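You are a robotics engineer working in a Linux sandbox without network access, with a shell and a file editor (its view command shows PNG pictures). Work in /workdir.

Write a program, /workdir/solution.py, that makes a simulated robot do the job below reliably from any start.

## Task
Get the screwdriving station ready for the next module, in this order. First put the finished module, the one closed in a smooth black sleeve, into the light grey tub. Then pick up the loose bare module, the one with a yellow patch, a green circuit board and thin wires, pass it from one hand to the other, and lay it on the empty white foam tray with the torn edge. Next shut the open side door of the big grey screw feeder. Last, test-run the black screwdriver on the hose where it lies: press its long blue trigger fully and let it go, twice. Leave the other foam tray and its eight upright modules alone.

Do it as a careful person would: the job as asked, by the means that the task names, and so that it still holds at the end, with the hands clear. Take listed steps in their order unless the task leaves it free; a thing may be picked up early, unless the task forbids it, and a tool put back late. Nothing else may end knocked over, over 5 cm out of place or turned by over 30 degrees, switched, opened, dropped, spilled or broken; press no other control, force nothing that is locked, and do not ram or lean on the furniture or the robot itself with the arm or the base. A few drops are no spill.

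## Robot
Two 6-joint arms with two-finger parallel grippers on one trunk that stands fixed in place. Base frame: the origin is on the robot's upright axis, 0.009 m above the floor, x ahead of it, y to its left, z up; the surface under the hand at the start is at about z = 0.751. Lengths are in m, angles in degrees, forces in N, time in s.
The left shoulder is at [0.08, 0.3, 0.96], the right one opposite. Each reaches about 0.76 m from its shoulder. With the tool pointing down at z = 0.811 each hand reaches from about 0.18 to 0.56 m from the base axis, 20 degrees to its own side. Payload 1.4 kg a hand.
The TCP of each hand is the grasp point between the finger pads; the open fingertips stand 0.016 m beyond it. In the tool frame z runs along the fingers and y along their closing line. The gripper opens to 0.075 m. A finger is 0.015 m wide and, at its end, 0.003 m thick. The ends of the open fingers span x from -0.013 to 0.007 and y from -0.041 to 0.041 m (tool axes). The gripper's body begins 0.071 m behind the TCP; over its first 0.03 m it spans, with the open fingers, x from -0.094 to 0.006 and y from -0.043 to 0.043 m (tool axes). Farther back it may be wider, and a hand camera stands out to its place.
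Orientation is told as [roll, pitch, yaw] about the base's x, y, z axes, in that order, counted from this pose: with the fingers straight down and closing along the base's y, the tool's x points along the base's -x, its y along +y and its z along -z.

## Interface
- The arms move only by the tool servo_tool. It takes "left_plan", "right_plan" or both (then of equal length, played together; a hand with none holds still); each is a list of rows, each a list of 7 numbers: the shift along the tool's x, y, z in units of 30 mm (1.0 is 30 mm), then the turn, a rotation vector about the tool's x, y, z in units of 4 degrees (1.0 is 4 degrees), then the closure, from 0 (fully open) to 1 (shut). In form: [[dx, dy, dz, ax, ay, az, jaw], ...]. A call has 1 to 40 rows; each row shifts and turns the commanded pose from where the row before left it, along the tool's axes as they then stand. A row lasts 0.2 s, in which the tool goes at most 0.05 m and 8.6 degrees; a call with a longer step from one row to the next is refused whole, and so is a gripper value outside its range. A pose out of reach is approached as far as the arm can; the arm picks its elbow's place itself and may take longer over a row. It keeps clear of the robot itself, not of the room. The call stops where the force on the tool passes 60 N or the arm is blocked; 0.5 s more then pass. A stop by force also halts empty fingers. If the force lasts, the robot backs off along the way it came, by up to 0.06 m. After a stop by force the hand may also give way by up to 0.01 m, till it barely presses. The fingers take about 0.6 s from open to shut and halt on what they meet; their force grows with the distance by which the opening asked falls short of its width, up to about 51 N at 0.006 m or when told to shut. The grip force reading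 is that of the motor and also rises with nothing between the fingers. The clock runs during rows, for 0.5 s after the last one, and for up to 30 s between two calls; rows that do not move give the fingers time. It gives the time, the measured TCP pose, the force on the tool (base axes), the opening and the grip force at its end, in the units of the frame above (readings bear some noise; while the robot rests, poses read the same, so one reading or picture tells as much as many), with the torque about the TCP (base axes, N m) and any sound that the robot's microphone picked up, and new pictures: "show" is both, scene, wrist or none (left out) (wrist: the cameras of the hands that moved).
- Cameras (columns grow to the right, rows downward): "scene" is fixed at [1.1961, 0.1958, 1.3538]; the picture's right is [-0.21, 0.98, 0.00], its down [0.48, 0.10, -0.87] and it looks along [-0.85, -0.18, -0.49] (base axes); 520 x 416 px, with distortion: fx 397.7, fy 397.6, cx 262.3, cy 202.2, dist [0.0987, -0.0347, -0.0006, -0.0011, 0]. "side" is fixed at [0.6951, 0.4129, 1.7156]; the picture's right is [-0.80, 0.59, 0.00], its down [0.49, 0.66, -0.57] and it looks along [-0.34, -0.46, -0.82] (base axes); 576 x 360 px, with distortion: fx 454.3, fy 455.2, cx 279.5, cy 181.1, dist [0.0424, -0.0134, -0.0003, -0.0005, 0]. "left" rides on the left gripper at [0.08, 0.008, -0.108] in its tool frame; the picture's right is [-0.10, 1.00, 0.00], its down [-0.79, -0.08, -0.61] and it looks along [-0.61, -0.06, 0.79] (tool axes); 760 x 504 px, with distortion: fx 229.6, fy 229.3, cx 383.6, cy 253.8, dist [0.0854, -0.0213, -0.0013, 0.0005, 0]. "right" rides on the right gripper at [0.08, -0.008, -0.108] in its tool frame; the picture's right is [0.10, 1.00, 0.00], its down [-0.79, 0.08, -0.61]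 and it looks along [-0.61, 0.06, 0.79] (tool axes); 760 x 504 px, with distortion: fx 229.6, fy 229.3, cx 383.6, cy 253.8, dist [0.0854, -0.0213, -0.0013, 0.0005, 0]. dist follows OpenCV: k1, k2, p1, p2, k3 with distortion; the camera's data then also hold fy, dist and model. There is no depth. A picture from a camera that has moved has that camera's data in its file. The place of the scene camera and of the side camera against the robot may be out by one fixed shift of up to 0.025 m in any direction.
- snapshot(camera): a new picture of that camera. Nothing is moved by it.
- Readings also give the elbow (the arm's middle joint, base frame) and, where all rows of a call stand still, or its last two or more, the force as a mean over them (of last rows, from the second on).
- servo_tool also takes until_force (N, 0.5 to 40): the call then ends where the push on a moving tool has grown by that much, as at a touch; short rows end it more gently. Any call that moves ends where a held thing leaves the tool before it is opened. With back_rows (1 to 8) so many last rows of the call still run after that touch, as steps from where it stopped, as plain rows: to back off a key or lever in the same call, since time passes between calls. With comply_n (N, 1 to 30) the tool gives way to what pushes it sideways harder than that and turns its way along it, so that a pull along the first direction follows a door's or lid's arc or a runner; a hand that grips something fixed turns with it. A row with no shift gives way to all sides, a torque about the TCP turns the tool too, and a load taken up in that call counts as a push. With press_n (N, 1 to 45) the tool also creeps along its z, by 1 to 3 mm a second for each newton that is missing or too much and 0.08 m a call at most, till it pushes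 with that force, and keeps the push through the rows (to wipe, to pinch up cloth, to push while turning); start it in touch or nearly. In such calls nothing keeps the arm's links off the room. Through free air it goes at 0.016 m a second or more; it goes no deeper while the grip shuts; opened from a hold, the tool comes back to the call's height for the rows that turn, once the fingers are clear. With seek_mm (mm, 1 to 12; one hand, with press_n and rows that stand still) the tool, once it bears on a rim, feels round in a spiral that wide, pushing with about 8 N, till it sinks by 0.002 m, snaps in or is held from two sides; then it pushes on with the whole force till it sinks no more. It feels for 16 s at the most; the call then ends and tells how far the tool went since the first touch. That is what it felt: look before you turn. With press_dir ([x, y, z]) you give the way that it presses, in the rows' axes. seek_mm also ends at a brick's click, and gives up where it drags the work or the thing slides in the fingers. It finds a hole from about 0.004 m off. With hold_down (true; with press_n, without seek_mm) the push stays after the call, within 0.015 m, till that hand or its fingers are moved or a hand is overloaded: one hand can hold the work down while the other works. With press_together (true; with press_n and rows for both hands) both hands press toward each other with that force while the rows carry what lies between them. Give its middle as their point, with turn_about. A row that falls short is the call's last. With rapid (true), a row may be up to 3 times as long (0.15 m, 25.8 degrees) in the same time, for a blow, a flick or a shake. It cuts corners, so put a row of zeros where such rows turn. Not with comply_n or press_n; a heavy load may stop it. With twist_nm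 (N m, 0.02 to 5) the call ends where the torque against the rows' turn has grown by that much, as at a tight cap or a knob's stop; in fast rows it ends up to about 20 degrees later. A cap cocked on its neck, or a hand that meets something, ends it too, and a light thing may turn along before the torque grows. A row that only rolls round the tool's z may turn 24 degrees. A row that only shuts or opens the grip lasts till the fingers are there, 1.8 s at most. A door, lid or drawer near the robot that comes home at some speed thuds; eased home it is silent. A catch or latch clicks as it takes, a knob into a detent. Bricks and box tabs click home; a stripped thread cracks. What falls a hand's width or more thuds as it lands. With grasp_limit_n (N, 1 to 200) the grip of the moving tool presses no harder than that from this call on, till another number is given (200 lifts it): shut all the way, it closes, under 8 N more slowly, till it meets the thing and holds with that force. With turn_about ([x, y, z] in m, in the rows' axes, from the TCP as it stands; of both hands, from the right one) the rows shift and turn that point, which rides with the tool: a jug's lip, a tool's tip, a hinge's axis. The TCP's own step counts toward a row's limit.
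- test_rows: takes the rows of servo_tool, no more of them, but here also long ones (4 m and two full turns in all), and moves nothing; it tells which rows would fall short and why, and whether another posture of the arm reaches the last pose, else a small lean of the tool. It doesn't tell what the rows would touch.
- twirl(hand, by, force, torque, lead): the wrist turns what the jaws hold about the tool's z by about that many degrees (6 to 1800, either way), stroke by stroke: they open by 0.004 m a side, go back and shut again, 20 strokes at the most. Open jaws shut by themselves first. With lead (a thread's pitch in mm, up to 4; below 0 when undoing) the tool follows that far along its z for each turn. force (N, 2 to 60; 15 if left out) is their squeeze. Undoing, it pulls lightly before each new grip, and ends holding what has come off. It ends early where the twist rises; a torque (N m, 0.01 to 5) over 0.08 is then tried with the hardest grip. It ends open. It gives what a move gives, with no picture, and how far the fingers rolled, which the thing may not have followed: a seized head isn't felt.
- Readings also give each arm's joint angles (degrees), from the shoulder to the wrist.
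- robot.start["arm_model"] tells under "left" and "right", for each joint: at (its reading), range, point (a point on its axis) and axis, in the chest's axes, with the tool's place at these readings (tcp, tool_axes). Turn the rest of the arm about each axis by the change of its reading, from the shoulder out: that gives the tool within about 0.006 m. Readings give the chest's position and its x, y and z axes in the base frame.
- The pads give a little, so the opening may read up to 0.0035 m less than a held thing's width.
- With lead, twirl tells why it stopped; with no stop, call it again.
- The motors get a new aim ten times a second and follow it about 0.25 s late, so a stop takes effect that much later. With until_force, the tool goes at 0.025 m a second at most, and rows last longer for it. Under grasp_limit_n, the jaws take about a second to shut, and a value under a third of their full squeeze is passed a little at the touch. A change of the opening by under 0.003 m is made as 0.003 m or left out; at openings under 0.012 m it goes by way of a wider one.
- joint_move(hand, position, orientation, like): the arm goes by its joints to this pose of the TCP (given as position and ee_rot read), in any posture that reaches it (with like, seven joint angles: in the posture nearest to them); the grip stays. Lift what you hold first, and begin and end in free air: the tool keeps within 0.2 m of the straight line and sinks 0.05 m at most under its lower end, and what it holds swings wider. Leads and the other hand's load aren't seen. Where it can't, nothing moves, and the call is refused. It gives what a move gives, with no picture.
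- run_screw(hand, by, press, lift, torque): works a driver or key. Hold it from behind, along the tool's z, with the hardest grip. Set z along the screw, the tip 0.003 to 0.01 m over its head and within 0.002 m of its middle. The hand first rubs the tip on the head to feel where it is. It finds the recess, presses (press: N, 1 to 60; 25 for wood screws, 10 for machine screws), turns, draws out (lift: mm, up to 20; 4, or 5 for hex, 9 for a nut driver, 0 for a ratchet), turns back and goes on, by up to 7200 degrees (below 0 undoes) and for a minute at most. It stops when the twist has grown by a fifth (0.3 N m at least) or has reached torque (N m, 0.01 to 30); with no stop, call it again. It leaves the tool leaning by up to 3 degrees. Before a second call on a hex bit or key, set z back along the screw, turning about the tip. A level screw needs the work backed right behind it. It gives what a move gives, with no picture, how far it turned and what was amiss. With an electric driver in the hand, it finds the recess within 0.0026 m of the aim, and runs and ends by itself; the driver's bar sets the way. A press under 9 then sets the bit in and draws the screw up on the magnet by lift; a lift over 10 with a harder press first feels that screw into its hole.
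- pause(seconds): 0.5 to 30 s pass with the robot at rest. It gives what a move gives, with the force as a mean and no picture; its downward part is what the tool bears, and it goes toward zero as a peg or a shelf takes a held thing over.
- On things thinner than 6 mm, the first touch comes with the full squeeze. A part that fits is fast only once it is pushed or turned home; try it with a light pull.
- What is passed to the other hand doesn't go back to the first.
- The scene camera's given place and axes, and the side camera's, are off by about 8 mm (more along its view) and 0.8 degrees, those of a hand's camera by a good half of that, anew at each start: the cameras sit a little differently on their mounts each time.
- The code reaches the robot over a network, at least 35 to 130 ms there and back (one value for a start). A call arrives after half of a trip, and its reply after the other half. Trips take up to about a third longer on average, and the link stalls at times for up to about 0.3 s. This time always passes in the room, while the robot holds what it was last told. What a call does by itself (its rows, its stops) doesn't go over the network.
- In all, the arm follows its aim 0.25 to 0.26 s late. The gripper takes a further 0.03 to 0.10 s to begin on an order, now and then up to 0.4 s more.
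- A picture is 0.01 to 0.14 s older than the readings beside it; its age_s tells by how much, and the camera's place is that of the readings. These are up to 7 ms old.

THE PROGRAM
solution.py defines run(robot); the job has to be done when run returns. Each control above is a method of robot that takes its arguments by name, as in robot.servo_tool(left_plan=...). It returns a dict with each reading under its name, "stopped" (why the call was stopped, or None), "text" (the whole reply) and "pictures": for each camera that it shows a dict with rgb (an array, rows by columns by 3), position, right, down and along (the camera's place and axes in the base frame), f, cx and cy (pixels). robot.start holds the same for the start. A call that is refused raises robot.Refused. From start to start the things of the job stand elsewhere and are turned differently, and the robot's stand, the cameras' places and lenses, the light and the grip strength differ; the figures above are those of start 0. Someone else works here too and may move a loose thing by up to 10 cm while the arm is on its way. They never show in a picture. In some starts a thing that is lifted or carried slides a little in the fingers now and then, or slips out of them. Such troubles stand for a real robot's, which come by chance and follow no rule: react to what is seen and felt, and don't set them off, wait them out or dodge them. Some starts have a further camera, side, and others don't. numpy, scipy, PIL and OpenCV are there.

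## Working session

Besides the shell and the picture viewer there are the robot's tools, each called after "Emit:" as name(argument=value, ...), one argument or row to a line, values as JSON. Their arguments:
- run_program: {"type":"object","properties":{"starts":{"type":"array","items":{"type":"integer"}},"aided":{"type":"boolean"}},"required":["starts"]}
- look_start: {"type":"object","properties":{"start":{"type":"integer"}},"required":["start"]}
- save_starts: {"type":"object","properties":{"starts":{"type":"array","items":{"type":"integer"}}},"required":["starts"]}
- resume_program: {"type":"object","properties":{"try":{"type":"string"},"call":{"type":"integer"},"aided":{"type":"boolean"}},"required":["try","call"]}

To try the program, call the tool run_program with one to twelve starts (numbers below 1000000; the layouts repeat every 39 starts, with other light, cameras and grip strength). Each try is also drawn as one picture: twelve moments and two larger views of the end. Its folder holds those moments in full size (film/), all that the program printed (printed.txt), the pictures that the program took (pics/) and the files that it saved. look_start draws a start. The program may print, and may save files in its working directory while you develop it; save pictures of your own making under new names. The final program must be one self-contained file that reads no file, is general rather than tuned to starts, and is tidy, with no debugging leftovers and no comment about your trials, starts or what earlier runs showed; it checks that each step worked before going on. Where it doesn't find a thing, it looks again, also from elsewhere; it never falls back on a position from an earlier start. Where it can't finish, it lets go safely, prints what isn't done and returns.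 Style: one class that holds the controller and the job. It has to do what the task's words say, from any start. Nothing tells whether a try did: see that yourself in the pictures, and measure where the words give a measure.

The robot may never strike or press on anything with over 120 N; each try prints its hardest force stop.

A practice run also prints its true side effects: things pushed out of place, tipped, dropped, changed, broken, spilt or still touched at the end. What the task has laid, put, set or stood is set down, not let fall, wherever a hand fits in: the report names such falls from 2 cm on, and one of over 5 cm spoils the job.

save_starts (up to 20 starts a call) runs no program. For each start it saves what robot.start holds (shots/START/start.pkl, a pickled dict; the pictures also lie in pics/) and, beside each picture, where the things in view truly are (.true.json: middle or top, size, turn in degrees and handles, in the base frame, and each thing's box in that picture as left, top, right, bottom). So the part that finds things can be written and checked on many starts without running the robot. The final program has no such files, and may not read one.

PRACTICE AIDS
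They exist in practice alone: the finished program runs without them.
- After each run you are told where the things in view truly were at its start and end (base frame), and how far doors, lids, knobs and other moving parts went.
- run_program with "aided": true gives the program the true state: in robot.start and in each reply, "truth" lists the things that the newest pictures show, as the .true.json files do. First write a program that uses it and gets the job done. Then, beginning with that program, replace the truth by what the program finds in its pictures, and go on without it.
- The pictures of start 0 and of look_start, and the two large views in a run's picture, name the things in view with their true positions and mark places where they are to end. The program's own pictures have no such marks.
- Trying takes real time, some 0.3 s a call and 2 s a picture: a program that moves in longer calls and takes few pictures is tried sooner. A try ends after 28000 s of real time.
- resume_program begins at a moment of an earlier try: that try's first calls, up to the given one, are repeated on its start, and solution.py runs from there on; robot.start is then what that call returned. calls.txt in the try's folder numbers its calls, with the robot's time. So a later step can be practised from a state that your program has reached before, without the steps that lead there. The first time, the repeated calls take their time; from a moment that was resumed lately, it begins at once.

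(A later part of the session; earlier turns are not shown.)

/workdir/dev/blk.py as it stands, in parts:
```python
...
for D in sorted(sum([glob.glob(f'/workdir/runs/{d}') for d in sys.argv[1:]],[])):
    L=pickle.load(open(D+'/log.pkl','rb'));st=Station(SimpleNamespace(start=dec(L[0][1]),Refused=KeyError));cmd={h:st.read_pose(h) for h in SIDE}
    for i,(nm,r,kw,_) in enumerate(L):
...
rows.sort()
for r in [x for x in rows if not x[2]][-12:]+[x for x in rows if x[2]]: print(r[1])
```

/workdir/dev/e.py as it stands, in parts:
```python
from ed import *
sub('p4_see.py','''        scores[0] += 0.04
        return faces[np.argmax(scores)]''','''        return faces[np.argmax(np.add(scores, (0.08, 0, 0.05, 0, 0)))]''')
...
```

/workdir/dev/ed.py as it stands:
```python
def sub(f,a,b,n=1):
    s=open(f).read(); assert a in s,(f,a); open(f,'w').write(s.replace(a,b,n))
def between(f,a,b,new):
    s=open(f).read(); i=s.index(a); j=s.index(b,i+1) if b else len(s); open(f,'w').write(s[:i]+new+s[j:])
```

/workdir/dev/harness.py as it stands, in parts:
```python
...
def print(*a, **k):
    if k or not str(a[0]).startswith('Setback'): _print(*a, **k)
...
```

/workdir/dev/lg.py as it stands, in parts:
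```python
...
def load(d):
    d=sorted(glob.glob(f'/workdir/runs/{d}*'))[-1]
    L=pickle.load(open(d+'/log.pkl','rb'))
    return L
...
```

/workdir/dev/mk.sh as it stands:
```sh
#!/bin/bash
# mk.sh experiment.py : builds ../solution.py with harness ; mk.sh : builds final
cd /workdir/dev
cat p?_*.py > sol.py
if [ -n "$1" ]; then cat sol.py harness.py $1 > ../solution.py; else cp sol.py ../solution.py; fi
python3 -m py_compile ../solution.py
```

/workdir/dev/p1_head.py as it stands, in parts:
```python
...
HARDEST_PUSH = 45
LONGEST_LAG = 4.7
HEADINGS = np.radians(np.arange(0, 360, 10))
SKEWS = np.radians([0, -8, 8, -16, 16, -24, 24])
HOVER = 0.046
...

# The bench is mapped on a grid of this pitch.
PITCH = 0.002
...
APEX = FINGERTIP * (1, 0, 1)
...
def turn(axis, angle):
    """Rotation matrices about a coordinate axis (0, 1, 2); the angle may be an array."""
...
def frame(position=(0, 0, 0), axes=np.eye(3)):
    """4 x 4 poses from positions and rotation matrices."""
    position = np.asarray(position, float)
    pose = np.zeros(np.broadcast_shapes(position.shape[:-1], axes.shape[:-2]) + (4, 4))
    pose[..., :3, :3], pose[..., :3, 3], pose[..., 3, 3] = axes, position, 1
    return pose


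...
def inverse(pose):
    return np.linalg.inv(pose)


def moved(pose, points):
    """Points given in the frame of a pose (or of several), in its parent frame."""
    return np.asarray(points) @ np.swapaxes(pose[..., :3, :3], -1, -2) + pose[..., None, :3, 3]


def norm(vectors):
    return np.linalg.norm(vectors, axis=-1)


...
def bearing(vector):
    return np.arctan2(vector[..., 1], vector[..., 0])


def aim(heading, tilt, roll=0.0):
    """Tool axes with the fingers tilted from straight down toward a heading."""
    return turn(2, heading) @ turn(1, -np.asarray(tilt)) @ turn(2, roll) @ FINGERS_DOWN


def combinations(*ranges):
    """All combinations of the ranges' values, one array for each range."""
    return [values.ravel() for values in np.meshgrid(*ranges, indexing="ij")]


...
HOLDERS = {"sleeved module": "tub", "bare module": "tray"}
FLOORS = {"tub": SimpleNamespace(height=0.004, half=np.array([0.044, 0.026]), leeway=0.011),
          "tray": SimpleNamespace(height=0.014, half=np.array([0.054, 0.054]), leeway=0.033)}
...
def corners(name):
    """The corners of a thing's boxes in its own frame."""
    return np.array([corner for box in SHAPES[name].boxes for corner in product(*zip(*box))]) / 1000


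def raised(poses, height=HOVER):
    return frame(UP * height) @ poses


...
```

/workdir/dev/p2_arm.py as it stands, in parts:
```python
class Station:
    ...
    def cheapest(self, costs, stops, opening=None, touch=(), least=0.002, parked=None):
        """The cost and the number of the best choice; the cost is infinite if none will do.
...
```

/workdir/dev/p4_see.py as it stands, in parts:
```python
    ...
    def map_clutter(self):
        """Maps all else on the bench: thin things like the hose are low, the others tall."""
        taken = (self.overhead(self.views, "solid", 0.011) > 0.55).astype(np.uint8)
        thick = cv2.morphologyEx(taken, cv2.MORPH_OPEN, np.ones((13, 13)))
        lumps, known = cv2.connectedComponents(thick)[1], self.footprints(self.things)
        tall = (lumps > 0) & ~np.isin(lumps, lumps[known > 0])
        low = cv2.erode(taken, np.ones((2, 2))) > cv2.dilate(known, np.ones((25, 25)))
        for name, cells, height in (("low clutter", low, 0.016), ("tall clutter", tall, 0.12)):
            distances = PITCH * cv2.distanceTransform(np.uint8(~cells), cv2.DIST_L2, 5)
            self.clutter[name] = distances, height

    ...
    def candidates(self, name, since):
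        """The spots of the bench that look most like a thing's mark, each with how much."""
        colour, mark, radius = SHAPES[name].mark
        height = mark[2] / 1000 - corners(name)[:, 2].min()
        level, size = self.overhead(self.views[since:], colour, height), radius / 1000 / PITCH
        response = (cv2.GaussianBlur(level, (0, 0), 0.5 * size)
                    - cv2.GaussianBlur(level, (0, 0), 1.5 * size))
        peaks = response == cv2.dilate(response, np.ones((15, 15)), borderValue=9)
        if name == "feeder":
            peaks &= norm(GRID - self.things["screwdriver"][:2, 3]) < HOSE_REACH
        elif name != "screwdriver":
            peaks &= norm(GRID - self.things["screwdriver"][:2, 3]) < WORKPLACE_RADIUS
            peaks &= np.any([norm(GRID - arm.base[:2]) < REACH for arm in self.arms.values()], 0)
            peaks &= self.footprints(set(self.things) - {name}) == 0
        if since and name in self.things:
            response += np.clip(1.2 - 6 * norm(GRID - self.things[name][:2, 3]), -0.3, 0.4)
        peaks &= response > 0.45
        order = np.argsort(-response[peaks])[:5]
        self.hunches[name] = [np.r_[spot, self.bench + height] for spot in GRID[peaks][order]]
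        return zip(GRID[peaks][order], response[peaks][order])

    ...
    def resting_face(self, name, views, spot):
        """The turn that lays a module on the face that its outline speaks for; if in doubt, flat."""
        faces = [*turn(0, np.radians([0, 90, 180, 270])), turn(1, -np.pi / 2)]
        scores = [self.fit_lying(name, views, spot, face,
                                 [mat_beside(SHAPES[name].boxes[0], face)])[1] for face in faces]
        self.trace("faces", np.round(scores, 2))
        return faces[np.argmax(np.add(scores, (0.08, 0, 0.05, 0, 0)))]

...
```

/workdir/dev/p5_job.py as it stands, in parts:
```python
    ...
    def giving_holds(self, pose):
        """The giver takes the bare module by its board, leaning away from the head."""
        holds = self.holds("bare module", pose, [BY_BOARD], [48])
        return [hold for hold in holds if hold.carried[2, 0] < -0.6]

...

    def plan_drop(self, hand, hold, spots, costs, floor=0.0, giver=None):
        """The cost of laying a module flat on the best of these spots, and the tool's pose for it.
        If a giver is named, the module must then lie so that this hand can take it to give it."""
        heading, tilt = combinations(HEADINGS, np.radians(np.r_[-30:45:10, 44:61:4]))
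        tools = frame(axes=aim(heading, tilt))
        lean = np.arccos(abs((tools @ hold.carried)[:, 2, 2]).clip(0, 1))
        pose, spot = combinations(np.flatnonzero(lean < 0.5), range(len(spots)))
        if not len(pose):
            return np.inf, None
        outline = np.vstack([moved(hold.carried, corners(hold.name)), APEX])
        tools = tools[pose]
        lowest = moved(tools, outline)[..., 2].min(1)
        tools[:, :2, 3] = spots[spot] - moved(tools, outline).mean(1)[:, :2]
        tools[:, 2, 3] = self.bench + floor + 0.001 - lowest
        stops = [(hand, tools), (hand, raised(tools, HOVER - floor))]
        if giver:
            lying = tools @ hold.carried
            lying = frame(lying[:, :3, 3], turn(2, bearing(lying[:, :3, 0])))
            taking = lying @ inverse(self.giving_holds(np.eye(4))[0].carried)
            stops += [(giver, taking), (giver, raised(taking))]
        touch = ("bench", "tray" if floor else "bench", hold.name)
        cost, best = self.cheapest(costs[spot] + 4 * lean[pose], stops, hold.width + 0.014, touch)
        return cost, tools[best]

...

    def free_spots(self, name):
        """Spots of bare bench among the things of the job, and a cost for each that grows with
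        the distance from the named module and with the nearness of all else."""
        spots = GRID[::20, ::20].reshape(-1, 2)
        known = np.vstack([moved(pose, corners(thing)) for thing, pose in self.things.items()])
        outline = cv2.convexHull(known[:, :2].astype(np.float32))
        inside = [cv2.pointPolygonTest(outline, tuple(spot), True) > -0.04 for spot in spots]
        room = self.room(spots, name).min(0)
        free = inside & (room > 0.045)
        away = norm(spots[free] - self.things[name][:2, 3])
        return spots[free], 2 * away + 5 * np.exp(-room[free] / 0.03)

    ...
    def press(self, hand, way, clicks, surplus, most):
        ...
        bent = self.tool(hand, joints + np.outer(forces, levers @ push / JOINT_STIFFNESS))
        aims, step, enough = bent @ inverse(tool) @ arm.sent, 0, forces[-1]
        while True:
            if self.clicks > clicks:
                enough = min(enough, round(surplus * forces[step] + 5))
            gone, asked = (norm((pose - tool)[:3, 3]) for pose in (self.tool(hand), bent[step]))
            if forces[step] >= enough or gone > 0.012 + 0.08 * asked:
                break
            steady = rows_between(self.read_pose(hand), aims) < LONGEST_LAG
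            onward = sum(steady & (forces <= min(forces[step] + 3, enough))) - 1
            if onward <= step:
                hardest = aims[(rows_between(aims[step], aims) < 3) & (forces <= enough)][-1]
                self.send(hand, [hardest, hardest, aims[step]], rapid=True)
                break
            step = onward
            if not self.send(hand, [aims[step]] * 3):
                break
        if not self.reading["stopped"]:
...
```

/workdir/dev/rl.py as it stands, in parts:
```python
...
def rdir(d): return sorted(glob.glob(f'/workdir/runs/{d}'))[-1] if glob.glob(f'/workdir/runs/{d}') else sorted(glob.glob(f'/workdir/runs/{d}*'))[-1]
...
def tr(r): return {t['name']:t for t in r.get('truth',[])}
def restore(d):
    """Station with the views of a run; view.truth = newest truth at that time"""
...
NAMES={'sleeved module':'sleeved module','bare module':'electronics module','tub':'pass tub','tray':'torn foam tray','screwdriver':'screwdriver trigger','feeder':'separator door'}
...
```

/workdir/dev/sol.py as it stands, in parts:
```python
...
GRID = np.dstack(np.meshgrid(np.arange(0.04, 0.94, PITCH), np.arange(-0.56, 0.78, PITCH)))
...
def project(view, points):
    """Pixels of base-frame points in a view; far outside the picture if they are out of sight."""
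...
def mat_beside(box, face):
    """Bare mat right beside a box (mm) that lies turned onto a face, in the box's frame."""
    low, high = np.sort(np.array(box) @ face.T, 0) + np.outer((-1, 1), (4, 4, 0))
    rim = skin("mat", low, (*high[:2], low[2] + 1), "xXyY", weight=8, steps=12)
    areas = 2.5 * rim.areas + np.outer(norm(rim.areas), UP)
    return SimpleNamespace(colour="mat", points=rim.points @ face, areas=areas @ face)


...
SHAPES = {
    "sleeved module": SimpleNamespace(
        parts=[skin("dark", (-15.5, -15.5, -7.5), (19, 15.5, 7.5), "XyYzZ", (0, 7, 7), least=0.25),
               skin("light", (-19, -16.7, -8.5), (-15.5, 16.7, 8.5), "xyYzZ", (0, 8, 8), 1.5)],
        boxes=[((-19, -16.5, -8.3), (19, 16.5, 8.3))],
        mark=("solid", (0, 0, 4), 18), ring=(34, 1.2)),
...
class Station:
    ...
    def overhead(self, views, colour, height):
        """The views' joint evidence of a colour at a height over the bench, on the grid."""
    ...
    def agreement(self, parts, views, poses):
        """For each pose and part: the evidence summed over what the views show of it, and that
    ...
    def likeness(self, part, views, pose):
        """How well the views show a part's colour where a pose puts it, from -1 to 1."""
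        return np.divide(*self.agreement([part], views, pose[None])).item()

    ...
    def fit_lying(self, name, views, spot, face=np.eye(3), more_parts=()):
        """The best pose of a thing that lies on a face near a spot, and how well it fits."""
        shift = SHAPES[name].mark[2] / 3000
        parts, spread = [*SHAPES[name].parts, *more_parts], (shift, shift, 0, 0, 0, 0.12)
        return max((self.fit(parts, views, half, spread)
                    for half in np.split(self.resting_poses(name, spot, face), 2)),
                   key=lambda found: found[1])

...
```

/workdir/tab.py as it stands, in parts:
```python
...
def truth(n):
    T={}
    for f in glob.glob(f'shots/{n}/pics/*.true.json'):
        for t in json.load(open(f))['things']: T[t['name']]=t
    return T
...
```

```bash
cd /workdir/dev && sed -i 's/for r in \[x for x in rows if not x\[2\]\]\[-12:\]+/import re\nfor r in [x for x in rows if not x[2] and x[0]>.165 and float(re.search(r"F \\[.*?(\\d+)\\.\\]",x[1])[1])>24][-30:]+/; s/^    L=pickle/    if not os.path.exists(D+"\/log.pkl"): continue\n    L=pickle/' blk.py && python3 blk.py '01[4-9]*' '02*' '03*' | cut -c1-120
```

```text
027_start83 192 n3 pos 0.172 rot 32 dq [12.  8.  8.] F [ 2. -1. 39.]  
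027_start82 137 n3 pos 0.177 rot 32 dq [12.  8.  9.] F [ 1. -2. 39.]  
027_start82 157 n3 pos 0.177 rot 32 dq [12.  8.  9.] F [ 4. -1. 39.]  
021_start41 149 n3 pos 0.178 rot 26 dq [10.  6.  9.] F [-6. -1. 25.]  
031_start1454 164 n3 pos 0.182 rot 30 dq [10.  7. 12.] F [ 2. -1. 25.]  
031_start1454 184 n3 pos 0.183 rot 30 dq [11.  6. 12.] F [ 1.  1. 25.]  
018_start10 78 n4 pos 0.183 rot 30 dq [10.  5. 15.] F [-6. -2. 32.]  
021_start41 133 n3 pos 0.184 rot 27 dq [10.  6.  9.] F [-4. -1. 25.]  
027_start82 138 n3 pos 0.184 rot 33 dq [13.  8.  9.] F [ 3. -1. 40.]  
027_start82 158 n3 pos 0.185 rot 33 dq [13.  8. 10.] F [ 4.  1. 39.]  
021_start41 150 n3 pos 0.189 rot 28 dq [10.  7.  9.] F [-4. -2. 28.]  
027_start80 141 n3 pos 0.191 rot 30 dq [10.  6. 13.] F [-2. -1. 25.]  
031_start1454 165 n3 pos 0.198 rot 33 dq [11.  7. 14.] F [-2.  1. 27.]  
031_start1454 185 n3 pos 0.201 rot 33 dq [12.  7. 14.] F [-0.  0. 28.]  
018_start10 79 n4 pos 0.203 rot 34 dq [11.  5. 17.] F [-10.  -2.  37.]  
021_start41 134 n3 pos 0.203 rot 30 dq [11.  7. 10.] F [-9. -4. 28.]  
018_start10 64 n4 pos 0.208 rot 37 dq [ 9.  6. 22.] F [ 4.  0. 25.]  
021_start41 151 n3 pos 0.209 rot 31 dq [12.  7. 11.] F [-8. -4. 30.]  
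027_start80 142 n3 pos 0.210 rot 34 dq [11.  7. 14.] F [-4. -1. 26.]  
021_start41 152 n3 pos 0.211 rot 31 dq [12.  7. 11.] F [-6. -2. 30.]  
027_start80 125 n3 pos 0.216 rot 35 dq [12.  6. 15.] F [-4. -1. 27.]  
031_start1454 166 n3 pos 0.216 rot 36 dq [13.  7. 15.] F [-5.  2. 29.]  
031_start1454 186 n3 pos 0.219 rot 37 dq [13.  8. 15.] F [ 0.  0. 30.]  
017_start29 178 n2 pos 0.220 rot 35 dq [11.  6. 15.] F [ 4.  3. 27.]  
018_start10 80 n4 pos 0.222 rot 37 dq [13.  6. 18.] F [-7. -2. 39.]  
021_start41 135 n3 pos 0.223 rot 34 dq [13.  6. 13.] F [-3. -2. 31.]  
027_start80 126 n3 pos 0.223 rot 37 dq [12.  6. 16.] F [ 1.  0. 30.]  
027_start80 127 n3 pos 0.225 rot 37 dq [12.  7. 17.] F [-6. -1. 29.]  
017_start29 83 n2 pos 0.225 rot 36 dq [11.  7. 16.] F [-1. -1. 25.]  
017_start29 63 n2 pos 0.235 rot 38 dq [12.  7. 17.] F [-5. -4. 27.]  
025_start25 328 n4 pos 0.029 rot 1 dq [ 3.  1. -4.] F [ 1. -1.  0.] row 1 (left hand): the arm was blocked (arm nea 
018_start10 86 n28 pos 0.033 rot 5 dq [2. 1. 2.] F [-18.  -5.  16.] row 15 (right hand): the arm was blocked (hand  
024_start35 49 n10 pos 0.104 rot 4 dq [-14.  30. -13.] F [-13.   5.  -0.] row 4 (left hand): the force on the tool passe
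024_start35 48 n17 pos 0.111 rot 0 dq [ 17. -35.  18.] F [-6.  3. -1.] row 17 (left hand): the force on the tool passe 
019_start10 89 n5 pos 0.192 rot 31 dq [ 8.  6. 17.] F [-18.  -6.   5.] row 4 (right hand): the arm was blocked; the co 
019_start35 74 n7 pos 0.194 rot 29 dq [ 8.  6. 15.] F [-22. -10.   5.] row 5 (right hand): the arm was blocked (hand o 
019_start29 78 n5 pos 0.195 rot 32 dq [ 9.  5. 17.] F [-6. -2.  4.] row 4 (right hand): the arm was blocked (hand o 
019_start35 58 n7 pos 0.196 rot 30 dq [ 8.  5. 16.] F [-18.  -8.   8.] row 5 (right hand): the arm was blocked; the co 
019_start10 72 n5 pos 0.196 rot 32 dq [ 8.  5. 18.] F [-17.  -6.   5.] row 4 (right hand): the arm was blocked; the co 
014_start10 134 n2 pos 0.223 rot 36 dq [ 9.  7. 20.] F [-5. -2.  2.] row 2 (right hand): the force on the tool passe 
031_start1454 167 n3 pos 0.224 rot 38 dq [13.  8. 16.] F [-10.   5.   3.] row 3 (left hand): the arm was blocked (hand o
031_start1454 187 n3 pos 0.224 rot 37 dq [13.  8. 15.] F [-9.  4.  0.] row 3 (left hand): the arm was blocked (hand on 
027_start80 128 n3 pos 0.225 rot 37 dq [12.  7. 17.] F [-9. -3.  1.] row 3 (right hand): the arm was blocked (hand o 
027_start80 143 n3 pos 0.225 rot 36 dq [12.  8. 15.] F [-9. -2.  2.] row 3 (right hand): the arm was blocked (hand o 
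021_start41 136 n3 pos 0.228 rot 35 dq [14.  6. 13.] F [-5. -2.  1.] row 3 (right hand): the arm was blocked (hand o 
018_start10 96 n2 pos 0.237 rot 43 dq [10.  7. 25.] F [-5. -2.  5.] row 2 (right hand): the arm was blocked (hand o 
018_start10 65 n4 pos 0.237 rot 43 dq [10.  7. 26.] F [-5. -2.  5.] row 4 (right hand): the arm was blocked (hand o 
015_start10 81 n2 pos 0.240 rot 37 dq [11.  6. 20.] F [-11.  -4.   3.] row 2 (right hand): the arm was blocked (hand o 
014_start35 59 n2 pos 0.247 rot 39 dq [10.  6. 22.] F [-13.  -4.   5.] row 2 (right hand): the arm was blocked (hand o 
014_start35 71 n2 pos 0.248 rot 39 dq [10.  7. 22.] F [-11.  -4.   4.] row 2 (right hand): the arm was blocked (hand o 
017_start10 77 n2 pos 0.249 rot 41 dq [10.  8. 22.] F [-9. -4.  3.] row 2 (right hand): the arm was blocked (hand o 
014_start35 137 n2 pos 0.250 rot 40 dq [11.  7. 22.] F [-9. -3.  4.] row 2 (right hand): the arm was blocked (hand o 
015_start35 55 n2 pos 0.252 rot 38 dq [10.  8. 19.] F [-11.  -6.   3.] row 2 (right hand): the arm was blocked (hand o 
015_start35 69 n2 pos 0.252 rot 38 dq [11.  5. 22.] F [-10.  -4.   4.] row 2 (right hand): the arm was blocked (hand o 
017_start35 133 n6 pos 0.253 rot 40 dq [11.  7. 22.] F [-11.  -4.   4.] row 6 (right hand): the arm was blocked (hand o 
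015_start10 67 n2 pos 0.254 rot 39 dq [13.  6. 21.] F [-9. -2.  2.] row 2 (right hand): the arm was blocked (hand o 
017_start35 60 n2 pos 0.257 rot 40 dq [10.  7. 23.] F [-16.  -5.   4.] row 2 (right hand): the arm was blocked (hand o 
017_start10 94 n2 pos 0.257 rot 42 dq [12.  5. 23.] F [-8. -1.  4.] row 2 (right hand): the arm was blocked (hand o 
017_start35 106 n2 pos 0.258 rot 41 dq [11.  6. 24.] F [-10.  -6.   4.] row 2 (right hand): the arm was blocked (hand o 
017_start35 90 n2 pos 0.259 rot 40 dq [10.  9. 21.] F [-14.  -6.   4.] row 2 (right hand): the arm was blocked (hand o 
017_start10 156 n2 pos 0.261 rot 42 dq [12.  8. 22.] F [-12.  -5.  11.] row 2 (right hand): the arm was blocked (hand o 
014_start10 65 n2 pos 0.263 rot 43 dq [11.  7. 25.] F [-16.  -4.   5.] row 2 (right hand): the arm was blocked (hand o 
014_start10 79 n2 pos 0.263 rot 42 dq [11.  8. 24.] F [-16.  -6.   5.] row 2 (right hand): the arm was blocked (hand o 
017_start10 121 n2 pos 0.264 rot 43 dq [11.  8. 22.] F [-10.  -4.  11.] row 2 (right hand): the arm was blocked (hand o 
014_start35 111 n2 pos 0.271 rot 43 dq [11.  7. 25.] F [-11.  -2.   3.] row 2 (right hand): the force on the tool passe 
014_start35 125 n2 pos 0.285 rot 45 dq [12.  8. 26.] F [-9. -3.  3.] row 2 (right hand): the arm was blocked (hand o 
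022_start35 111 n1 pos 0.355 rot 57 dq [16. 11. 29.] F [4. 3. 1.] row 1 (right hand): the arm was blocked (hand o 
022_start10 127 n1 pos 0.356 rot 58 dq [18. 10. 29.] F [-13.  -4.   4.] row 1 (right hand): the arm was blocked; the co 
```

```bash
cd /workdir && grep -l "press_n" dev/*.py dev/bak/* runs/*/solution.py 2>/dev/null | head; grep -c "press_n" runs/01[0-9]*/calls.txt | grep -v ":0" | head; cat dev/x4.py | head -60; echo; cat dev/x5.py | head -60
```

```text
runs/015_start10/solution.py
runs/015_start35/solution.py
runs/018_start10/solution.py
def main(st, rec):
    def trace(*a):
        if a[0] != 'cand' or a[-1] > .8: say('  ', *a)
    st.trace = trace
    def wrap(name):
        f = getattr(st, name)
        def g(*a, **k):
            say(f'[{len(rec.log) - 1} v{len(st.views)} t{st.reading["clock"]:.0f}]', name, *[x for x in a if isinstance(x, str)])
            try: return f(*a, **k)
            except RuntimeError as e:
                if not hasattr(e, 'said'): say('  !!', e, st.reading['stopped']); e.said = 1
                raise
        setattr(st, name, g)
    for n in 'locate pick lay_down nudge_toward hand_over shut_door test_screwdriver finish'.split(): wrap(n)
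    pr = st.press
    def press(hand, *a):
        rec.snapshot(camera=hand); return pr(hand, *a)
    st.press = press
    rf = st.refine
    def refine(name, views=None):
        k = st.things[name]; p = st.fit(SHAPES[name].parts, st.views[-1:], k[None], (.005, .005, 0, 0, 0, .08))[0]
        rf(name, views); f = lambda p: (moved(inverse(k) @ p, [TRIGGER_END])[0] - TRIGGER_END)[:2] * 1000
        say('   shift one', f(p), 'four', f(st.things[name]))
    st.refine = refine
    st.survey(); st.persist(st.test_screwdriver); st.finish()

def main(st, rec):
    def trace(*a):
        if a[0] != 'cand' or a[-1] > .8: say('  ', *a)
    st.trace = trace
    def wrap(name):
        f = getattr(st, name)
        def g(*a, **k):
            say(f'[{len(rec.log) - 1} v{len(st.views)} t{st.reading["clock"]:.0f}]', name, *[x for x in a if isinstance(x, str)])
            try: return f(*a, **k)
            except RuntimeError as e:
                if not hasattr(e, 'said'): say('  !!', e, st.reading['stopped']); e.said = 1
                raise
        setattr(st, name, g)
    for n in 'locate pick lay_down nudge_toward hand_over shut_door test_screwdriver finish'.split(): wrap(n)
    st.persist(st.survey) and st.persist(st.shut_door); st.finish()
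```

```bash
cd /workdir/dev && python3 - <<'E'
from ed import *
sub('p1_head.py','''LONGEST_LAG = 4.7
''','')
sub('p1_head.py','''# The bench is mapped''','''# Forces (N), and how far a hand may lag behind its aim at them (rows) before the robot stops it.
LONGEST_LAG = (23, 31), (4.7, 4.3)

# The bench is mapped''')
sub('p5_job.py','''aims) < LONGEST_LAG
''','''aims) < np.interp(forces, *LONGEST_LAG)
''')
between('p5_job.py','    def plan_drop(','    def free_spots(','''    def plan_drop(self, hand, hold, spots, costs, holder=None, giver=None):
        """The cost of laying a module flat on the best of these spots, and the tool's pose for it.
        If a giver is named, the module must then lie so that this hand can take it to give it."""
        heading, tilt = combinations(HEADINGS, np.radians(np.r_[-30:45:10, 44:61:4]))
        tools, floor = frame(axes=aim(heading, tilt)), FLOORS[holder].height if holder else 0
        lean = np.arccos(abs((tools @ hold.carried)[:, 2, 2]).clip(0, 1))
        pose, spot = combinations(np.flatnonzero(lean < 0.5), range(len(spots)))
        if not len(pose):
            return np.inf, None
        outline = np.vstack([moved(hold.carried, corners(hold.name)), APEX])
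        tools, costs, touch = tools[pose], costs[spot] + 4 * lean[pose], ["bench", hold.name]
        lowest = moved(tools, outline)[..., 2].min(1)
        tools[:, :2, 3] = spots[spot] - moved(tools, outline).mean(1)[:, :2]
        tools[:, 2, 3] = self.bench + floor + 0.001 - lowest
        stops = [(hand, tools), (hand, raised(tools, HOVER - floor))]
        lying = tools @ hold.carried
        yaws = bearing(lying[:, :3, 0])
        if holder == "tray":
            # Laid square to the tray, the module's head could tip into a slot.
            costs += 1.5 * np.cos(2 * (yaws - bearing(self.things[holder][:3, 0]))) ** 12
            touch.append(holder)
        if giver:
            giving = self.giving_holds(np.eye(4))[0]
            taking = frame(lying[:, :3, 3], turn(2, yaws)) @ inverse(giving.carried)
            stops += [(giver, taking), (giver, raised(taking))]
        cost, best = self.cheapest(costs, stops, hold.width + 0.014, touch)
        return cost, tools[best]

    def plan_delivery(self, hand, hold):
        """Plans to lay a module where it belongs, as near the middle as may be."""
        holder = HOLDERS[hold.name]
        offsets = np.stack(combinations(*[np.arange(-4, 5) * 0.01] * 2, [0]), -1)
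        offsets = offsets[norm(offsets) < FLOORS[holder].leeway]
        spots = moved(self.things[holder], offsets)[:, :2]
        return self.plan_drop(hand, hold, spots, (norm(offsets) / 0.02) ** 2, holder)

''')
E
cat ed.py; grep -n "plan_drop\|def free_spots" p5_job.py; ./mk.sh x3.py; sed -n '1,222p' p2_arm.py
```

```text
def sub(f,a,b,n=1):
    s=open(f).read(); assert a in s,(f,a); open(f,'w').write(s.replace(a,b,n))
def between(f,a,b,new):
    s=open(f).read(); i=s.index(a); j=s.index(b,i+1) if b else len(s); open(f,'w').write(s[:i]+new+s[j:])
35:    def plan_drop(self, hand, hold, spots, costs, holder=None, giver=None):
69:        return self.plan_drop(hand, hold, spots, (norm(offsets) / 0.02) ** 2, holder)
71:    def free_spots(self, name):
83:    def plan_transfer(self, name, hands, plan_drop):
89:                cost += plan_drop(hand, hold)[0]
167:        self.lay_down(hand, self.plan_drop(hand, load, *self.free_spots(load.name), giver=giver))
213:                                  lambda hand, hold: self.plan_drop(hand, hold, *spots, giver=hand))


class Station:
    """The controller of both arms and the job."""

    def __init__(self, robot):
        self.robot = robot
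        self.reading = robot.start
        self.random = np.random.default_rng(0)
        self.arms = {hand: self.read_arm_model(hand) for hand in SIDE}
        self.bench = 0.76
        self.views = []
        self.matches = {}
        self.things = {}
        self.moved_at = dict.fromkeys(SHAPES, 0)
        self.hunches = {}
        self.clutter = {}
        self.solids = {"trunk": [(frame((0.03, 0, 0.825)), np.array([0.145, 0.42, 0.065])),
                                 (frame((0, 0, 1.2)), np.array([0.04, 0.04, 0.5]))]}
        self.clicks = 0
        self.setbacks = []
        self.receiver = None
        self.door_pushes = 0
        self.door_clicked = False
        self.test_runs = 0

    def trace(self, *words): pass

    # ---------------------------------------------------------------- kinematics

    def read_arm_model(self, hand):
        """One arm's link lengths and joint ranges, with room for its calibration and state."""
        model = self.robot.start["arm_model"][hand]
        base, shoulder, _, elbow, wrist, swivel, _ = np.array(model["point"])
        angles, axis = np.radians(model["at"]), np.array(model["axis"][5])
        centre = swivel - axis * ((swivel - wrist) @ axis)
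        forearm = wrist - elbow
        low, high = np.radians(np.delete(model["range"], 2, 0)).T
        crook = angles[1] + angles[3] - np.arctan2(norm(forearm[:2]), forearm[2])
        low[2] = crook
        margin = np.radians([2, 2, 12, 2, 12, 2])
        picture = self.robot.start["pictures"][hand]
        axes = np.array([picture[key] for key in ("right", "down", "along")]).T
        camera = frame(picture["position"], Rotation.from_matrix(axes).as_matrix())
        return SimpleNamespace(
            base=self.robot.start["chest position"] + np.r_[base[:2], shoulder[2]],
            links=(norm((shoulder - base)[:2]), norm(elbow - shoulder), norm(forearm),
                   norm(centre - wrist)),
            crook=crook, grip=np.array(model["tool_axes"]) @ (model["tcp"] - centre),
            low=low + margin, high=high - margin, mount=inverse(self.read_pose(hand)) @ camera,
            errors=np.zeros(24), stand=np.eye(4), rest_error=np.eye(4), fingertips=None,
            slack=np.zeros(6), sent=self.read_pose(hand), in_step=False, opening=FULL_OPENING,
            load=None, parked=False, snags=[])

    def read_pose(self, hand):
        axes = Rotation.from_euler("xyz", self.reading[f"{hand}_ee_rot"], degrees=True)
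        return frame(self.reading[f"{hand}_position"], axes.as_matrix() @ FINGERS_DOWN)

    def read_joints(self, hand):
        angles = np.delete(self.reading[f"{hand}_joint angles"], 2)
        return np.radians(angles) + self.arms[hand].slack

    def links(self, hand, joints):
        """Poses of upper arm, forearm, wrist and tool at these joint angles."""
        arm, side = self.arms[hand], SIDE[hand]
        q = np.moveaxis(joints, -1, 0)
        root = frame(arm.base, turn(2, -side * q[0]))
        upper = root @ frame((arm.links[0], 0, 0), turn(1, q[1]))
        fore = upper @ frame(UP * arm.links[1], turn(1, q[2] - arm.crook))
        wrist = fore @ frame(UP * arm.links[2], turn(1, q[3] + arm.crook))
        swivel = turn(0, side * (np.pi / 2 - q[4])) @ turn(2, -side * q[5])
        return upper, fore, wrist, wrist @ frame(UP * arm.links[3], swivel) @ frame(arm.grip)

    def joint_error(self, hand, joints, errors=None):
        """True minus read joint angles: fixed offsets and the sag under the arm's weight."""
        errors = self.arms[hand].errors if errors is None else errors
        q = np.moveaxis(joints, -1, 0)
        pitch = q[1] + q[2] + q[3]
        wrist = np.sin(pitch) * np.sin(q[4])
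        elbow = 0.7 * np.sin(q[1] + q[2] - self.arms[hand].crook) + 0.3 * wrist
        shoulder = 0.55 * np.sin(q[1]) + 0.45 * elbow
        loads = [0 * pitch, shoulder, elbow, wrist, -np.cos(pitch) * np.cos(q[4]), 0 * pitch]
        return errors[:6] + errors[6:12] * np.stack(loads, -1)

    def joints(self, hand):
        """The true joint angles now."""
        joints = self.read_joints(hand)
        return joints + self.joint_error(hand, joints)

    def tool(self, hand, joints=None):
        """The true pose of the tool, now or at the given true joint angles."""
        joints = self.joints(hand) if joints is None else joints
        return self.arms[hand].stand @ self.links(hand, joints)[3] @ self.arms[hand].rest_error

    def leverage(self, hand, joints):
        """How the fingertips move with a turn of each joint."""
        tools = self.tool(hand, joints[..., None, :] + 1e-4 * np.eye(7, 6))
        tips = moved(tools, [APEX])[..., 0, :]
        return (tips[..., :6, :] - tips[..., 6:, :]) / 1e-4

    def solve(self, hand, poses):
        """True joint angles for true tool poses, and which of the poses are in reach."""
        arm, side = self.arms[hand], SIDE[hand]
        offset, upper, fore, last = arm.links
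        wrist = inverse(arm.stand) @ poses @ inverse(arm.rest_error) @ frame(-arm.grip)
        place = wrist[..., :3, 3] - arm.base
        axes = turn(2, -bearing(place)) @ wrist[..., :3, :3]
        pitch = np.arctan2(axes[..., 0, 2], axes[..., 2, 2]) % (2 * np.pi)
        swivel = -np.arcsin(np.clip(axes[..., 1, 2], -1, 1))
        roll = np.arctan2(axes[..., 1, 0], axes[..., 1, 1])
        out = norm(place[..., :2]) - offset - last * np.sin(pitch)
        up = place[..., 2] - last * np.cos(pitch)
        cosine = (out ** 2 + up ** 2 - upper ** 2 - fore ** 2) / (2 * upper * fore)
        bend = np.arccos(np.clip(cosine, -1, 1))
        lift = np.arctan2(out, up) - np.arctan2(fore * np.sin(bend), upper + fore * np.cos(bend))
        joints = np.stack([-side * bearing(place), lift, bend + arm.crook,
                           pitch - lift - bend - arm.crook, np.pi / 2 - side * swivel,
                           -side * roll], -1)
        read = joints - self.joint_error(hand, joints)
        inside = (np.minimum(joints, read) > arm.low) & (np.maximum(joints, read) < arm.high)
        return joints, inside.all(-1)

    # ---------------------------------------------------------------- clearance

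    def balls(self, hand, joints, opening, load=None):
        """The arm as balls: centres, radii and parts (0 fingertip, 1 hand, 2 wrist, 3 arm)."""
        tip = [(2, 1.5, 11.5, 4.5), (-3, 1.5, 11, 4.5), (1, 4, 1, 6), (-12, 4, 0, 6),
               (-1, 7, -12, 8), (-22, 7, -13, 8)]
        root = [(-4, 12, -29, 12), (-34, 12, -29, 12)]
        root += [(x, 14, -53, 16) for x in (-7, -32, -57, -81)]
        body = [(x, y, -73, 17) for x in (-8, -44, -82) for y in (-30, 0, 30)]
        body += [(-44, 0, z, 32) for z in (-110, -145, -180)]
        body += [(-85, 0, -95, 16), (15, 0, -113, 8), (45, 0, -113, 8),
                 (85, 8 * SIDE[hand], -114, 16)]
        fingers = [(x, side * (y + 500 * opening), z, r) for x, y, z, r in tip + root
                   for side in (-1, 1)]
        held = [(*point, 1) for point in 1000 * moved(load.carried, corners(load.name))
                ] if load else []
        groups = [[(0, 0, z, 48) for z in (0, 66, 132, 198, 264)],
                  [(-45 + z / 7, 0, z, 42) for z in (20, 70, 120, 170, 215)],
                  [(0, 0, 0, 43), (-52, 0, 74, 38), (-80, 0, 74, 39), (-72, 0, 40, 37)],
                  held + fingers + body]
        groups = [np.array(group) / 1000 for group in groups]
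        centres = np.concatenate([moved(self.arms[hand].stand @ link, group[:, :3])
                                  for link, group in zip(self.links(hand, joints), groups)], -2)
        counts = [10, 4, len(held) + 2 * len(tip), 2 * len(root) + len(body)]
        return centres, np.vstack(groups)[:, 3], np.repeat([3, 2, 0, 1], counts)

    def gaps(self, points):
        """The points' distances from each solid and from the clutter."""
        gaps = {}
        for name, boxes in self.solids.items():
            outside = [abs((points - pose[:3, 3]) @ pose[:3, :3]) - half for pose, half in boxes]
            gaps[name] = np.min([norm(np.maximum(by, 0)) + np.minimum(by.max(-1), 0)
                                 for by in outside], 0)
        for name, (distances, height) in self.clutter.items():
            cells = np.rint((points[..., :2] - GRID[0, 0]) / PITCH).astype(int)
            cells = np.clip(cells, 0, np.array(distances.shape[::-1]) - 1)
            over = np.maximum(points[..., 2] - self.bench - height, 0)
            gaps[name] = np.hypot(distances[cells[..., 1], cells[..., 0]], over)
        return gaps

    def room(self, spots, ignored=None):
        """How far spots of the bench are from each thing on it."""
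        gaps = self.gaps(np.c_[spots, np.full(len(spots), self.bench + 0.008)])
        return np.maximum([gap for name, gap in gaps.items() if name != ignored], 0)

    def clearance(self, hand, joints, opening=None, touch=(), parked=False):
        """The least gap between the arm and all else, for each row of joint angles.

        The fingertips and their load may meet what touch names. The other arm is taken as it
        stands, or as parked.
        """
        opening, other = self.width(hand) if opening is None else opening, OTHER[hand]
        centres, radii, parts = self.balls(hand, np.atleast_2d(joints), opening,
                                           self.arms[hand].load)
        gaps = {**self.gaps(centres), "bench": centres[..., 2] - self.bench}
        for name in ("trunk", *self.clutter):
            gaps[name][:, parts == 3] = 1
        gaps["self"] = norm(centres[:, :, None] - centres[:, None, :8]).min(-1) - 0.045
        gaps["self"][:, (parts > 1) | (radii > 0.03)] = 1
        posture = self.solve(other, self.parking(other))[0] if parked else self.joints(other)
        theirs, their_radii, _ = self.balls(other, posture, self.width(other), self.arms[other].load)
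        square = (centres ** 2).sum(-1)[..., None] + (theirs ** 2).sum(-1) - 2 * centres @ theirs.T
        gaps["hand"] = (np.sqrt(np.maximum(square, 0)) - their_radii).min(-1)
        for name in set(touch) & set(gaps):
            gaps[name][:, parts == 0] = 1
        return (np.min(list(gaps.values()), 0) - radii).min(-1)

    def cheapest(self, costs, stops, opening=None, touch=(), least=0.002, parked=None):
        """The cost and the number of the best choice; the cost is infinite if none will do.

        Each stop gives a hand and its tool's pose for every choice. It must be in reach and
        clear, and costs more the nearer it comes to a joint's limit, to an obstacle or to a
        posture in which the arm was stopped. After setbacks chance has a say, so that the same
        thing isn't tried again and again.
        """
        postures, costs = [], costs + 0.25 * len(self.setbacks) * self.random.random(len(costs))
        if parked is None:
            parked = not self.arms[OTHER[stops[0][0]]].load
        for hand, poses in stops:
            arm, (joints, reached) = self.arms[hand], self.solve(hand, poses)
            spare = np.minimum(joints - arm.low, arm.high - joints).min(-1)
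            costs = np.where(reached, costs + np.exp(-spare / 0.2) / len(stops), np.inf)
            for snag in arm.snags:
                costs = costs + 3 * np.exp(-(norm(joints - snag) / 0.3) ** 2)
            postures.append((hand, joints))
        order, best = np.argsort(costs), (np.inf, 0)
        for batch in np.split(order, range(40, len(order), 40))[:50]:
            if costs[batch[0]] + 0.3 >= best[0]:
                break
            gap = np.min([self.clearance(hand, joints[batch], opening, touch, parked)
                          for hand, joints in postures], 0) - least
            total = np.where(gap > 0, costs[batch] + np.exp(-gap / 0.008), np.inf)
            best = min(best, (total.min(), batch[total.argmin()]))
        return best

    # ---------------------------------------------------------------- motion

    def width(self, hand):
        return max(self.reading[f"{hand}_width"], 0.0)
```

```bash
cd /workdir/dev && cat > fset.py <<'E'
from rl import *
out=[]
for D in sorted(glob.glob('/workdir/runs/029*')+glob.glob('/workdir/runs/030*')+glob.glob('/workdir/runs/026*')+[g for a in sys.argv[1:] for g in glob.glob('/workdir/runs/'+a)]):
    if not os.path.exists(D+'/state.pkl') or D.endswith('030_start247'): continue
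    st=restore(os.path.basename(D));V=st.views
    for name in HOLDERS:
        G={}
        for k,v in enumerate(V):
            t=v.truth[NAMES[name]];c=np.array(t['centre']);s=v.pose[:3,3]-c;p=project(v,c).astype(int)
            if t['foot_top_z'][0]>tr(st.L[0][1])['pass tub']['foot_top_z'][0]+.002: continue
            if norm(s)<min(.39,1.7*s[2]) and 30<p[0]<730 and 30<p[1]<480 and v.free[p[1],p[0]]: G.setdefault((*np.round(c,2),t['tilt'],t['yaw']),[]).append(k)
        for key,g in G.items():
            if len(g)<2: continue
            t=V[g[0]].truth[NAMES[name]]
            sets=[g[-2:]] if t['tilt']<20 else [g[i:i+2] for i in range(0,min(len(g)-1,8),2)]+[g[:4]]
            for ks in sets:
                vs=[V[k] for k in ks]
                lv=cv2.GaussianBlur(st.overhead(vs,'solid',.012),(0,0),4);lv[norm(GRID-key[:2])>.035]=-1;spot=GRID.reshape(-1,2)[lv.argmax()]
                out.append((os.path.basename(D),name,t,spot,st.bench,[SimpleNamespace(**{k:getattr(v,k) for k in ('evidence','free','pose','dist','focal','centre','hand')}) for v in vs]))
pickle.dump(out,open('fset.pkl','wb'));print(len(out),[(o[0],o[1][:4],o[2]['tilt']) for o in out if o[2]['tilt']>20])
E
python3 fset.py; cat > fev.py <<'E'
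from rl import *
st=restore('026_start'+os.path.basename(rdir('026*')).split('start')[1]);st.views=[]
R=[]
for run,name,t,spot,bench,vs in pickle.load(open('fset.pkl','rb')):
    if t['tilt']==36: continue
    st.bench=bench;faces=[*turn(0, np.radians([0, 90, 180, 270])), turn(1, -np.pi / 2)];row=[]
    for f in faces:
        sk=mat_beside(SHAPES[name].boxes[0], f);P,s=st.fit_lying(name,vs,spot,f,[sk]);a,b=st.agreement(SHAPES[name].parts,vs,P[None])
        row.append((s,a.sum()/b.sum(),a[0,0]/b.sum(),a[0,0]/b[0,0],st.likeness(sk,vs,P),np.degrees(bearing(P[:3,1]))))
    R.append((run,name,t['tilt'],t['yaw'],len(vs),np.array(row)))
pickle.dump(R,open('fev.pkl','wb'))
for r in R:
    if r[2]>20: print(*r[:5],'\n',r[5][:,:5].T.round(2))
E
time python3 fev.py
```

```text
58 [('029_start453', 'bare', 180), ('029_start453', 'bare', 180), ('030_start320', 'bare', 90), ('030_start320', 'bare', 90), ('030_start320', 'bare', 90), ('030_start320', 'bare', 90), ('030_start453', 'bare', 36), ('030_start453', 'bare', 36), ('030_start453', 'bare', 36), ('030_start453', 'bare', 36), ('030_start453', 'bare', 36)]
029_start453 bare module 180 145.0 2 
 [[ 0.4   0.76  0.85  0.89  0.73]
 [-0.32  0.47  0.68  0.65  0.5 ]
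 [-0.62  0.    0.    0.   -0.01]
 [-1.    0.    0.    0.   -0.99]
 [ 0.99  0.98  0.98  0.99  0.89]]
029_start453 bare module 180 145.0 2 
 [[ 0.4   0.81  0.85  0.89  0.73]
 [-0.32  0.65  0.68  0.65  0.49]
 [-0.62 -0.    0.    0.   -0.01]
 [-1.   -1.    0.    0.   -1.  ]
 [ 0.99  0.93  0.98  0.99  0.89]]
030_start320 bare module 90 -18.0 2 
 [[ 0.41  0.65  0.72  0.65  0.77]
 [-0.21  0.34  0.38  0.22  0.52]
 [-0.28  0.    0.    0.   -0.02]
 [-0.5   0.    0.    0.   -0.99]
 [ 0.95  0.91  0.96  0.89  0.93]]
030_start320 bare module 90 -18.0 2 
 [[ 0.47  0.71  0.73  0.76  0.7 ]
 [-0.2   0.36  0.28  0.4   0.27]
 [-0.32  0.    0.    0.    0.  ]
 [-0.96  0.    0.    0.    0.  ]
 [ 0.92  0.96  1.    0.95  1.  ]]
030_start320 bare module 90 -18.0 2 
 [[ 0.43  0.65  0.73  0.67  0.79]
 [-0.13  0.33  0.41  0.22  0.56]
 [-0.2   0.    0.    0.    0.12]
 [-0.37  0.    0.    0.    0.86]
 [ 0.93  0.91  0.96  0.91  0.97]]
030_start320 bare module 90 -18.0 4 
 [[ 0.39  0.64  0.7   0.66  0.74]
 [-0.33  0.27  0.29  0.19  0.44]
 [-0.38  0.    0.   -0.02  0.06]
 [-0.7   0.    0.   -0.23  0.81]
 [ 0.97  0.94  0.97  0.94  0.97]]
real	0m49.180s
user	0m49.182s
sys	0m0.080s
```

```bash
cd /workdir/dev && python3 - <<'E'
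import pickle,numpy as np
R=pickle.load(open('fev.pkl','rb'))
for nm in ('sleeved module','bare module'):
    S=np.array([r[5][:,0] for r in R if r[1]==nm and r[2]<20]);print(nm,len(S),'worst margins of flat over others',(S[:,:1]-S).min(0).round(2))
E
python3 - <<'E'
from ed import *
sub('p4_see.py','''        taken = (self.overhead(self.views, "solid", 0.011) > 0.55).astype(np.uint8)
''','''        solid = self.overhead(self.views, "solid", 0.011)
        taken, self.bare_mat = np.uint8(solid > 0.55), solid < -0.3
''')
sub('p4_see.py','''        """The spots of the bench that look most like a thing's mark, each with how much."""
''','''        """The spots of the bench that look most like a thing's mark, each with how much.
        A thing that has moved is likeliest near its last place, or where the mat was bare."""
''')
sub('p4_see.py','''            response += np.clip(1.2 - 6 * norm(GRID - self.things[name][:2, 3]), -0.3, 0.4)
        peaks &= response > 0.45
''','''            peaks &= response > 0.3
            response += np.clip(1.2 - 6 * norm(GRID - self.things[name][:2, 3]),
                                np.where(self.bare_mat, 0.3, -0.3), 0.4)
        peaks &= response > 0.45
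''')
sub('p4_see.py','(0.08, 0, 0.05, 0, 0)','(0.08, 0, 0.05, 0, 0.07)')
sub('p2_arm.py','''        self.clutter = {}
''','''        self.clutter = {}
        self.bare_mat = False
''')
E
```

```text
sleeved module 21 worst margins of flat over others [ 0.    0.1  -0.    0.1   0.09]
bare module 26 worst margins of flat over others [ 0.   -0.14 -0.16 -0.28 -0.13]
```

```bash
cd /workdir/dev && python3 - <<'E'
from rl import *
R=pickle.load(open('fev.pkl','rb'));F=[f for f in pickle.load(open('fset.pkl','rb')) if f[2]['tilt']!=36]
print(sorted(round(float(r[5][0,0]-r[5][1:,0].max()),2) for r in R if r[1]=='bare module' and r[2]<20))
for r,f in zip(R,F):
    if r[1]=='bare module' and r[2]<20 and (r[5][0,0]-r[5][1:,0].max())<0.0: print(*r[:5],[ (v.pose[:3,3]-f[2]['centre']).round(2) for v in f[5]],(f[3]-f[2]['centre'][:2]),'\n',r[5][:,:5].T.round(2))
E
```

```text
[-0.28, -0.27, -0.06, 0.02, 0.02, 0.03, 0.04, 0.07, 0.08, 0.09, 0.09, 0.1, 0.1, 0.11, 0.11, 0.11, 0.11, 0.11, 0.11, 0.11, 0.12, 0.12, 0.12, 0.13, 0.14, 0.15]
026_start38 bare module 0 86.0 2 [array([-0.07,  0.1 ,  0.33]), array([-0.11,  0.06,  0.34])] [-0.002 -0.027] 
 [[0.75 0.68 0.69 0.81 0.68]
 [0.75 0.57 0.46 0.65 0.52]
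 [0.5  0.   0.   0.   0.2 ]
 [0.92 0.   0.   0.   0.94]
 [0.74 0.76 0.85 0.88 0.79]]
029_start453 bare module 0 -154.0 2 [array([-0.07,  0.16,  0.32]), array([-0.1 ,  0.11,  0.34])] [0.019 0.009] 
 [[ 0.35  0.49  0.51  0.63  0.48]
 [ 0.06  0.05  0.31  0.13  0.23]
 [-0.13  0.    0.    0.    0.  ]
 [-0.26  0.    0.    0.    0.  ]
 [ 0.6   0.8   0.65  0.87  0.65]]
030_start453 bare module 0 -154.0 2 [array([-0.07,  0.16,  0.32]), array([-0.1 ,  0.11,  0.34])] [0.021 0.009] 
 [[ 0.35  0.43  0.51  0.62  0.49]
 [ 0.04  0.39  0.31  0.11  0.23]
 [-0.11  0.    0.    0.    0.  ]
 [-0.21  0.    0.    0.    0.  ]
 [ 0.62  0.46  0.67  0.88  0.66]]
```

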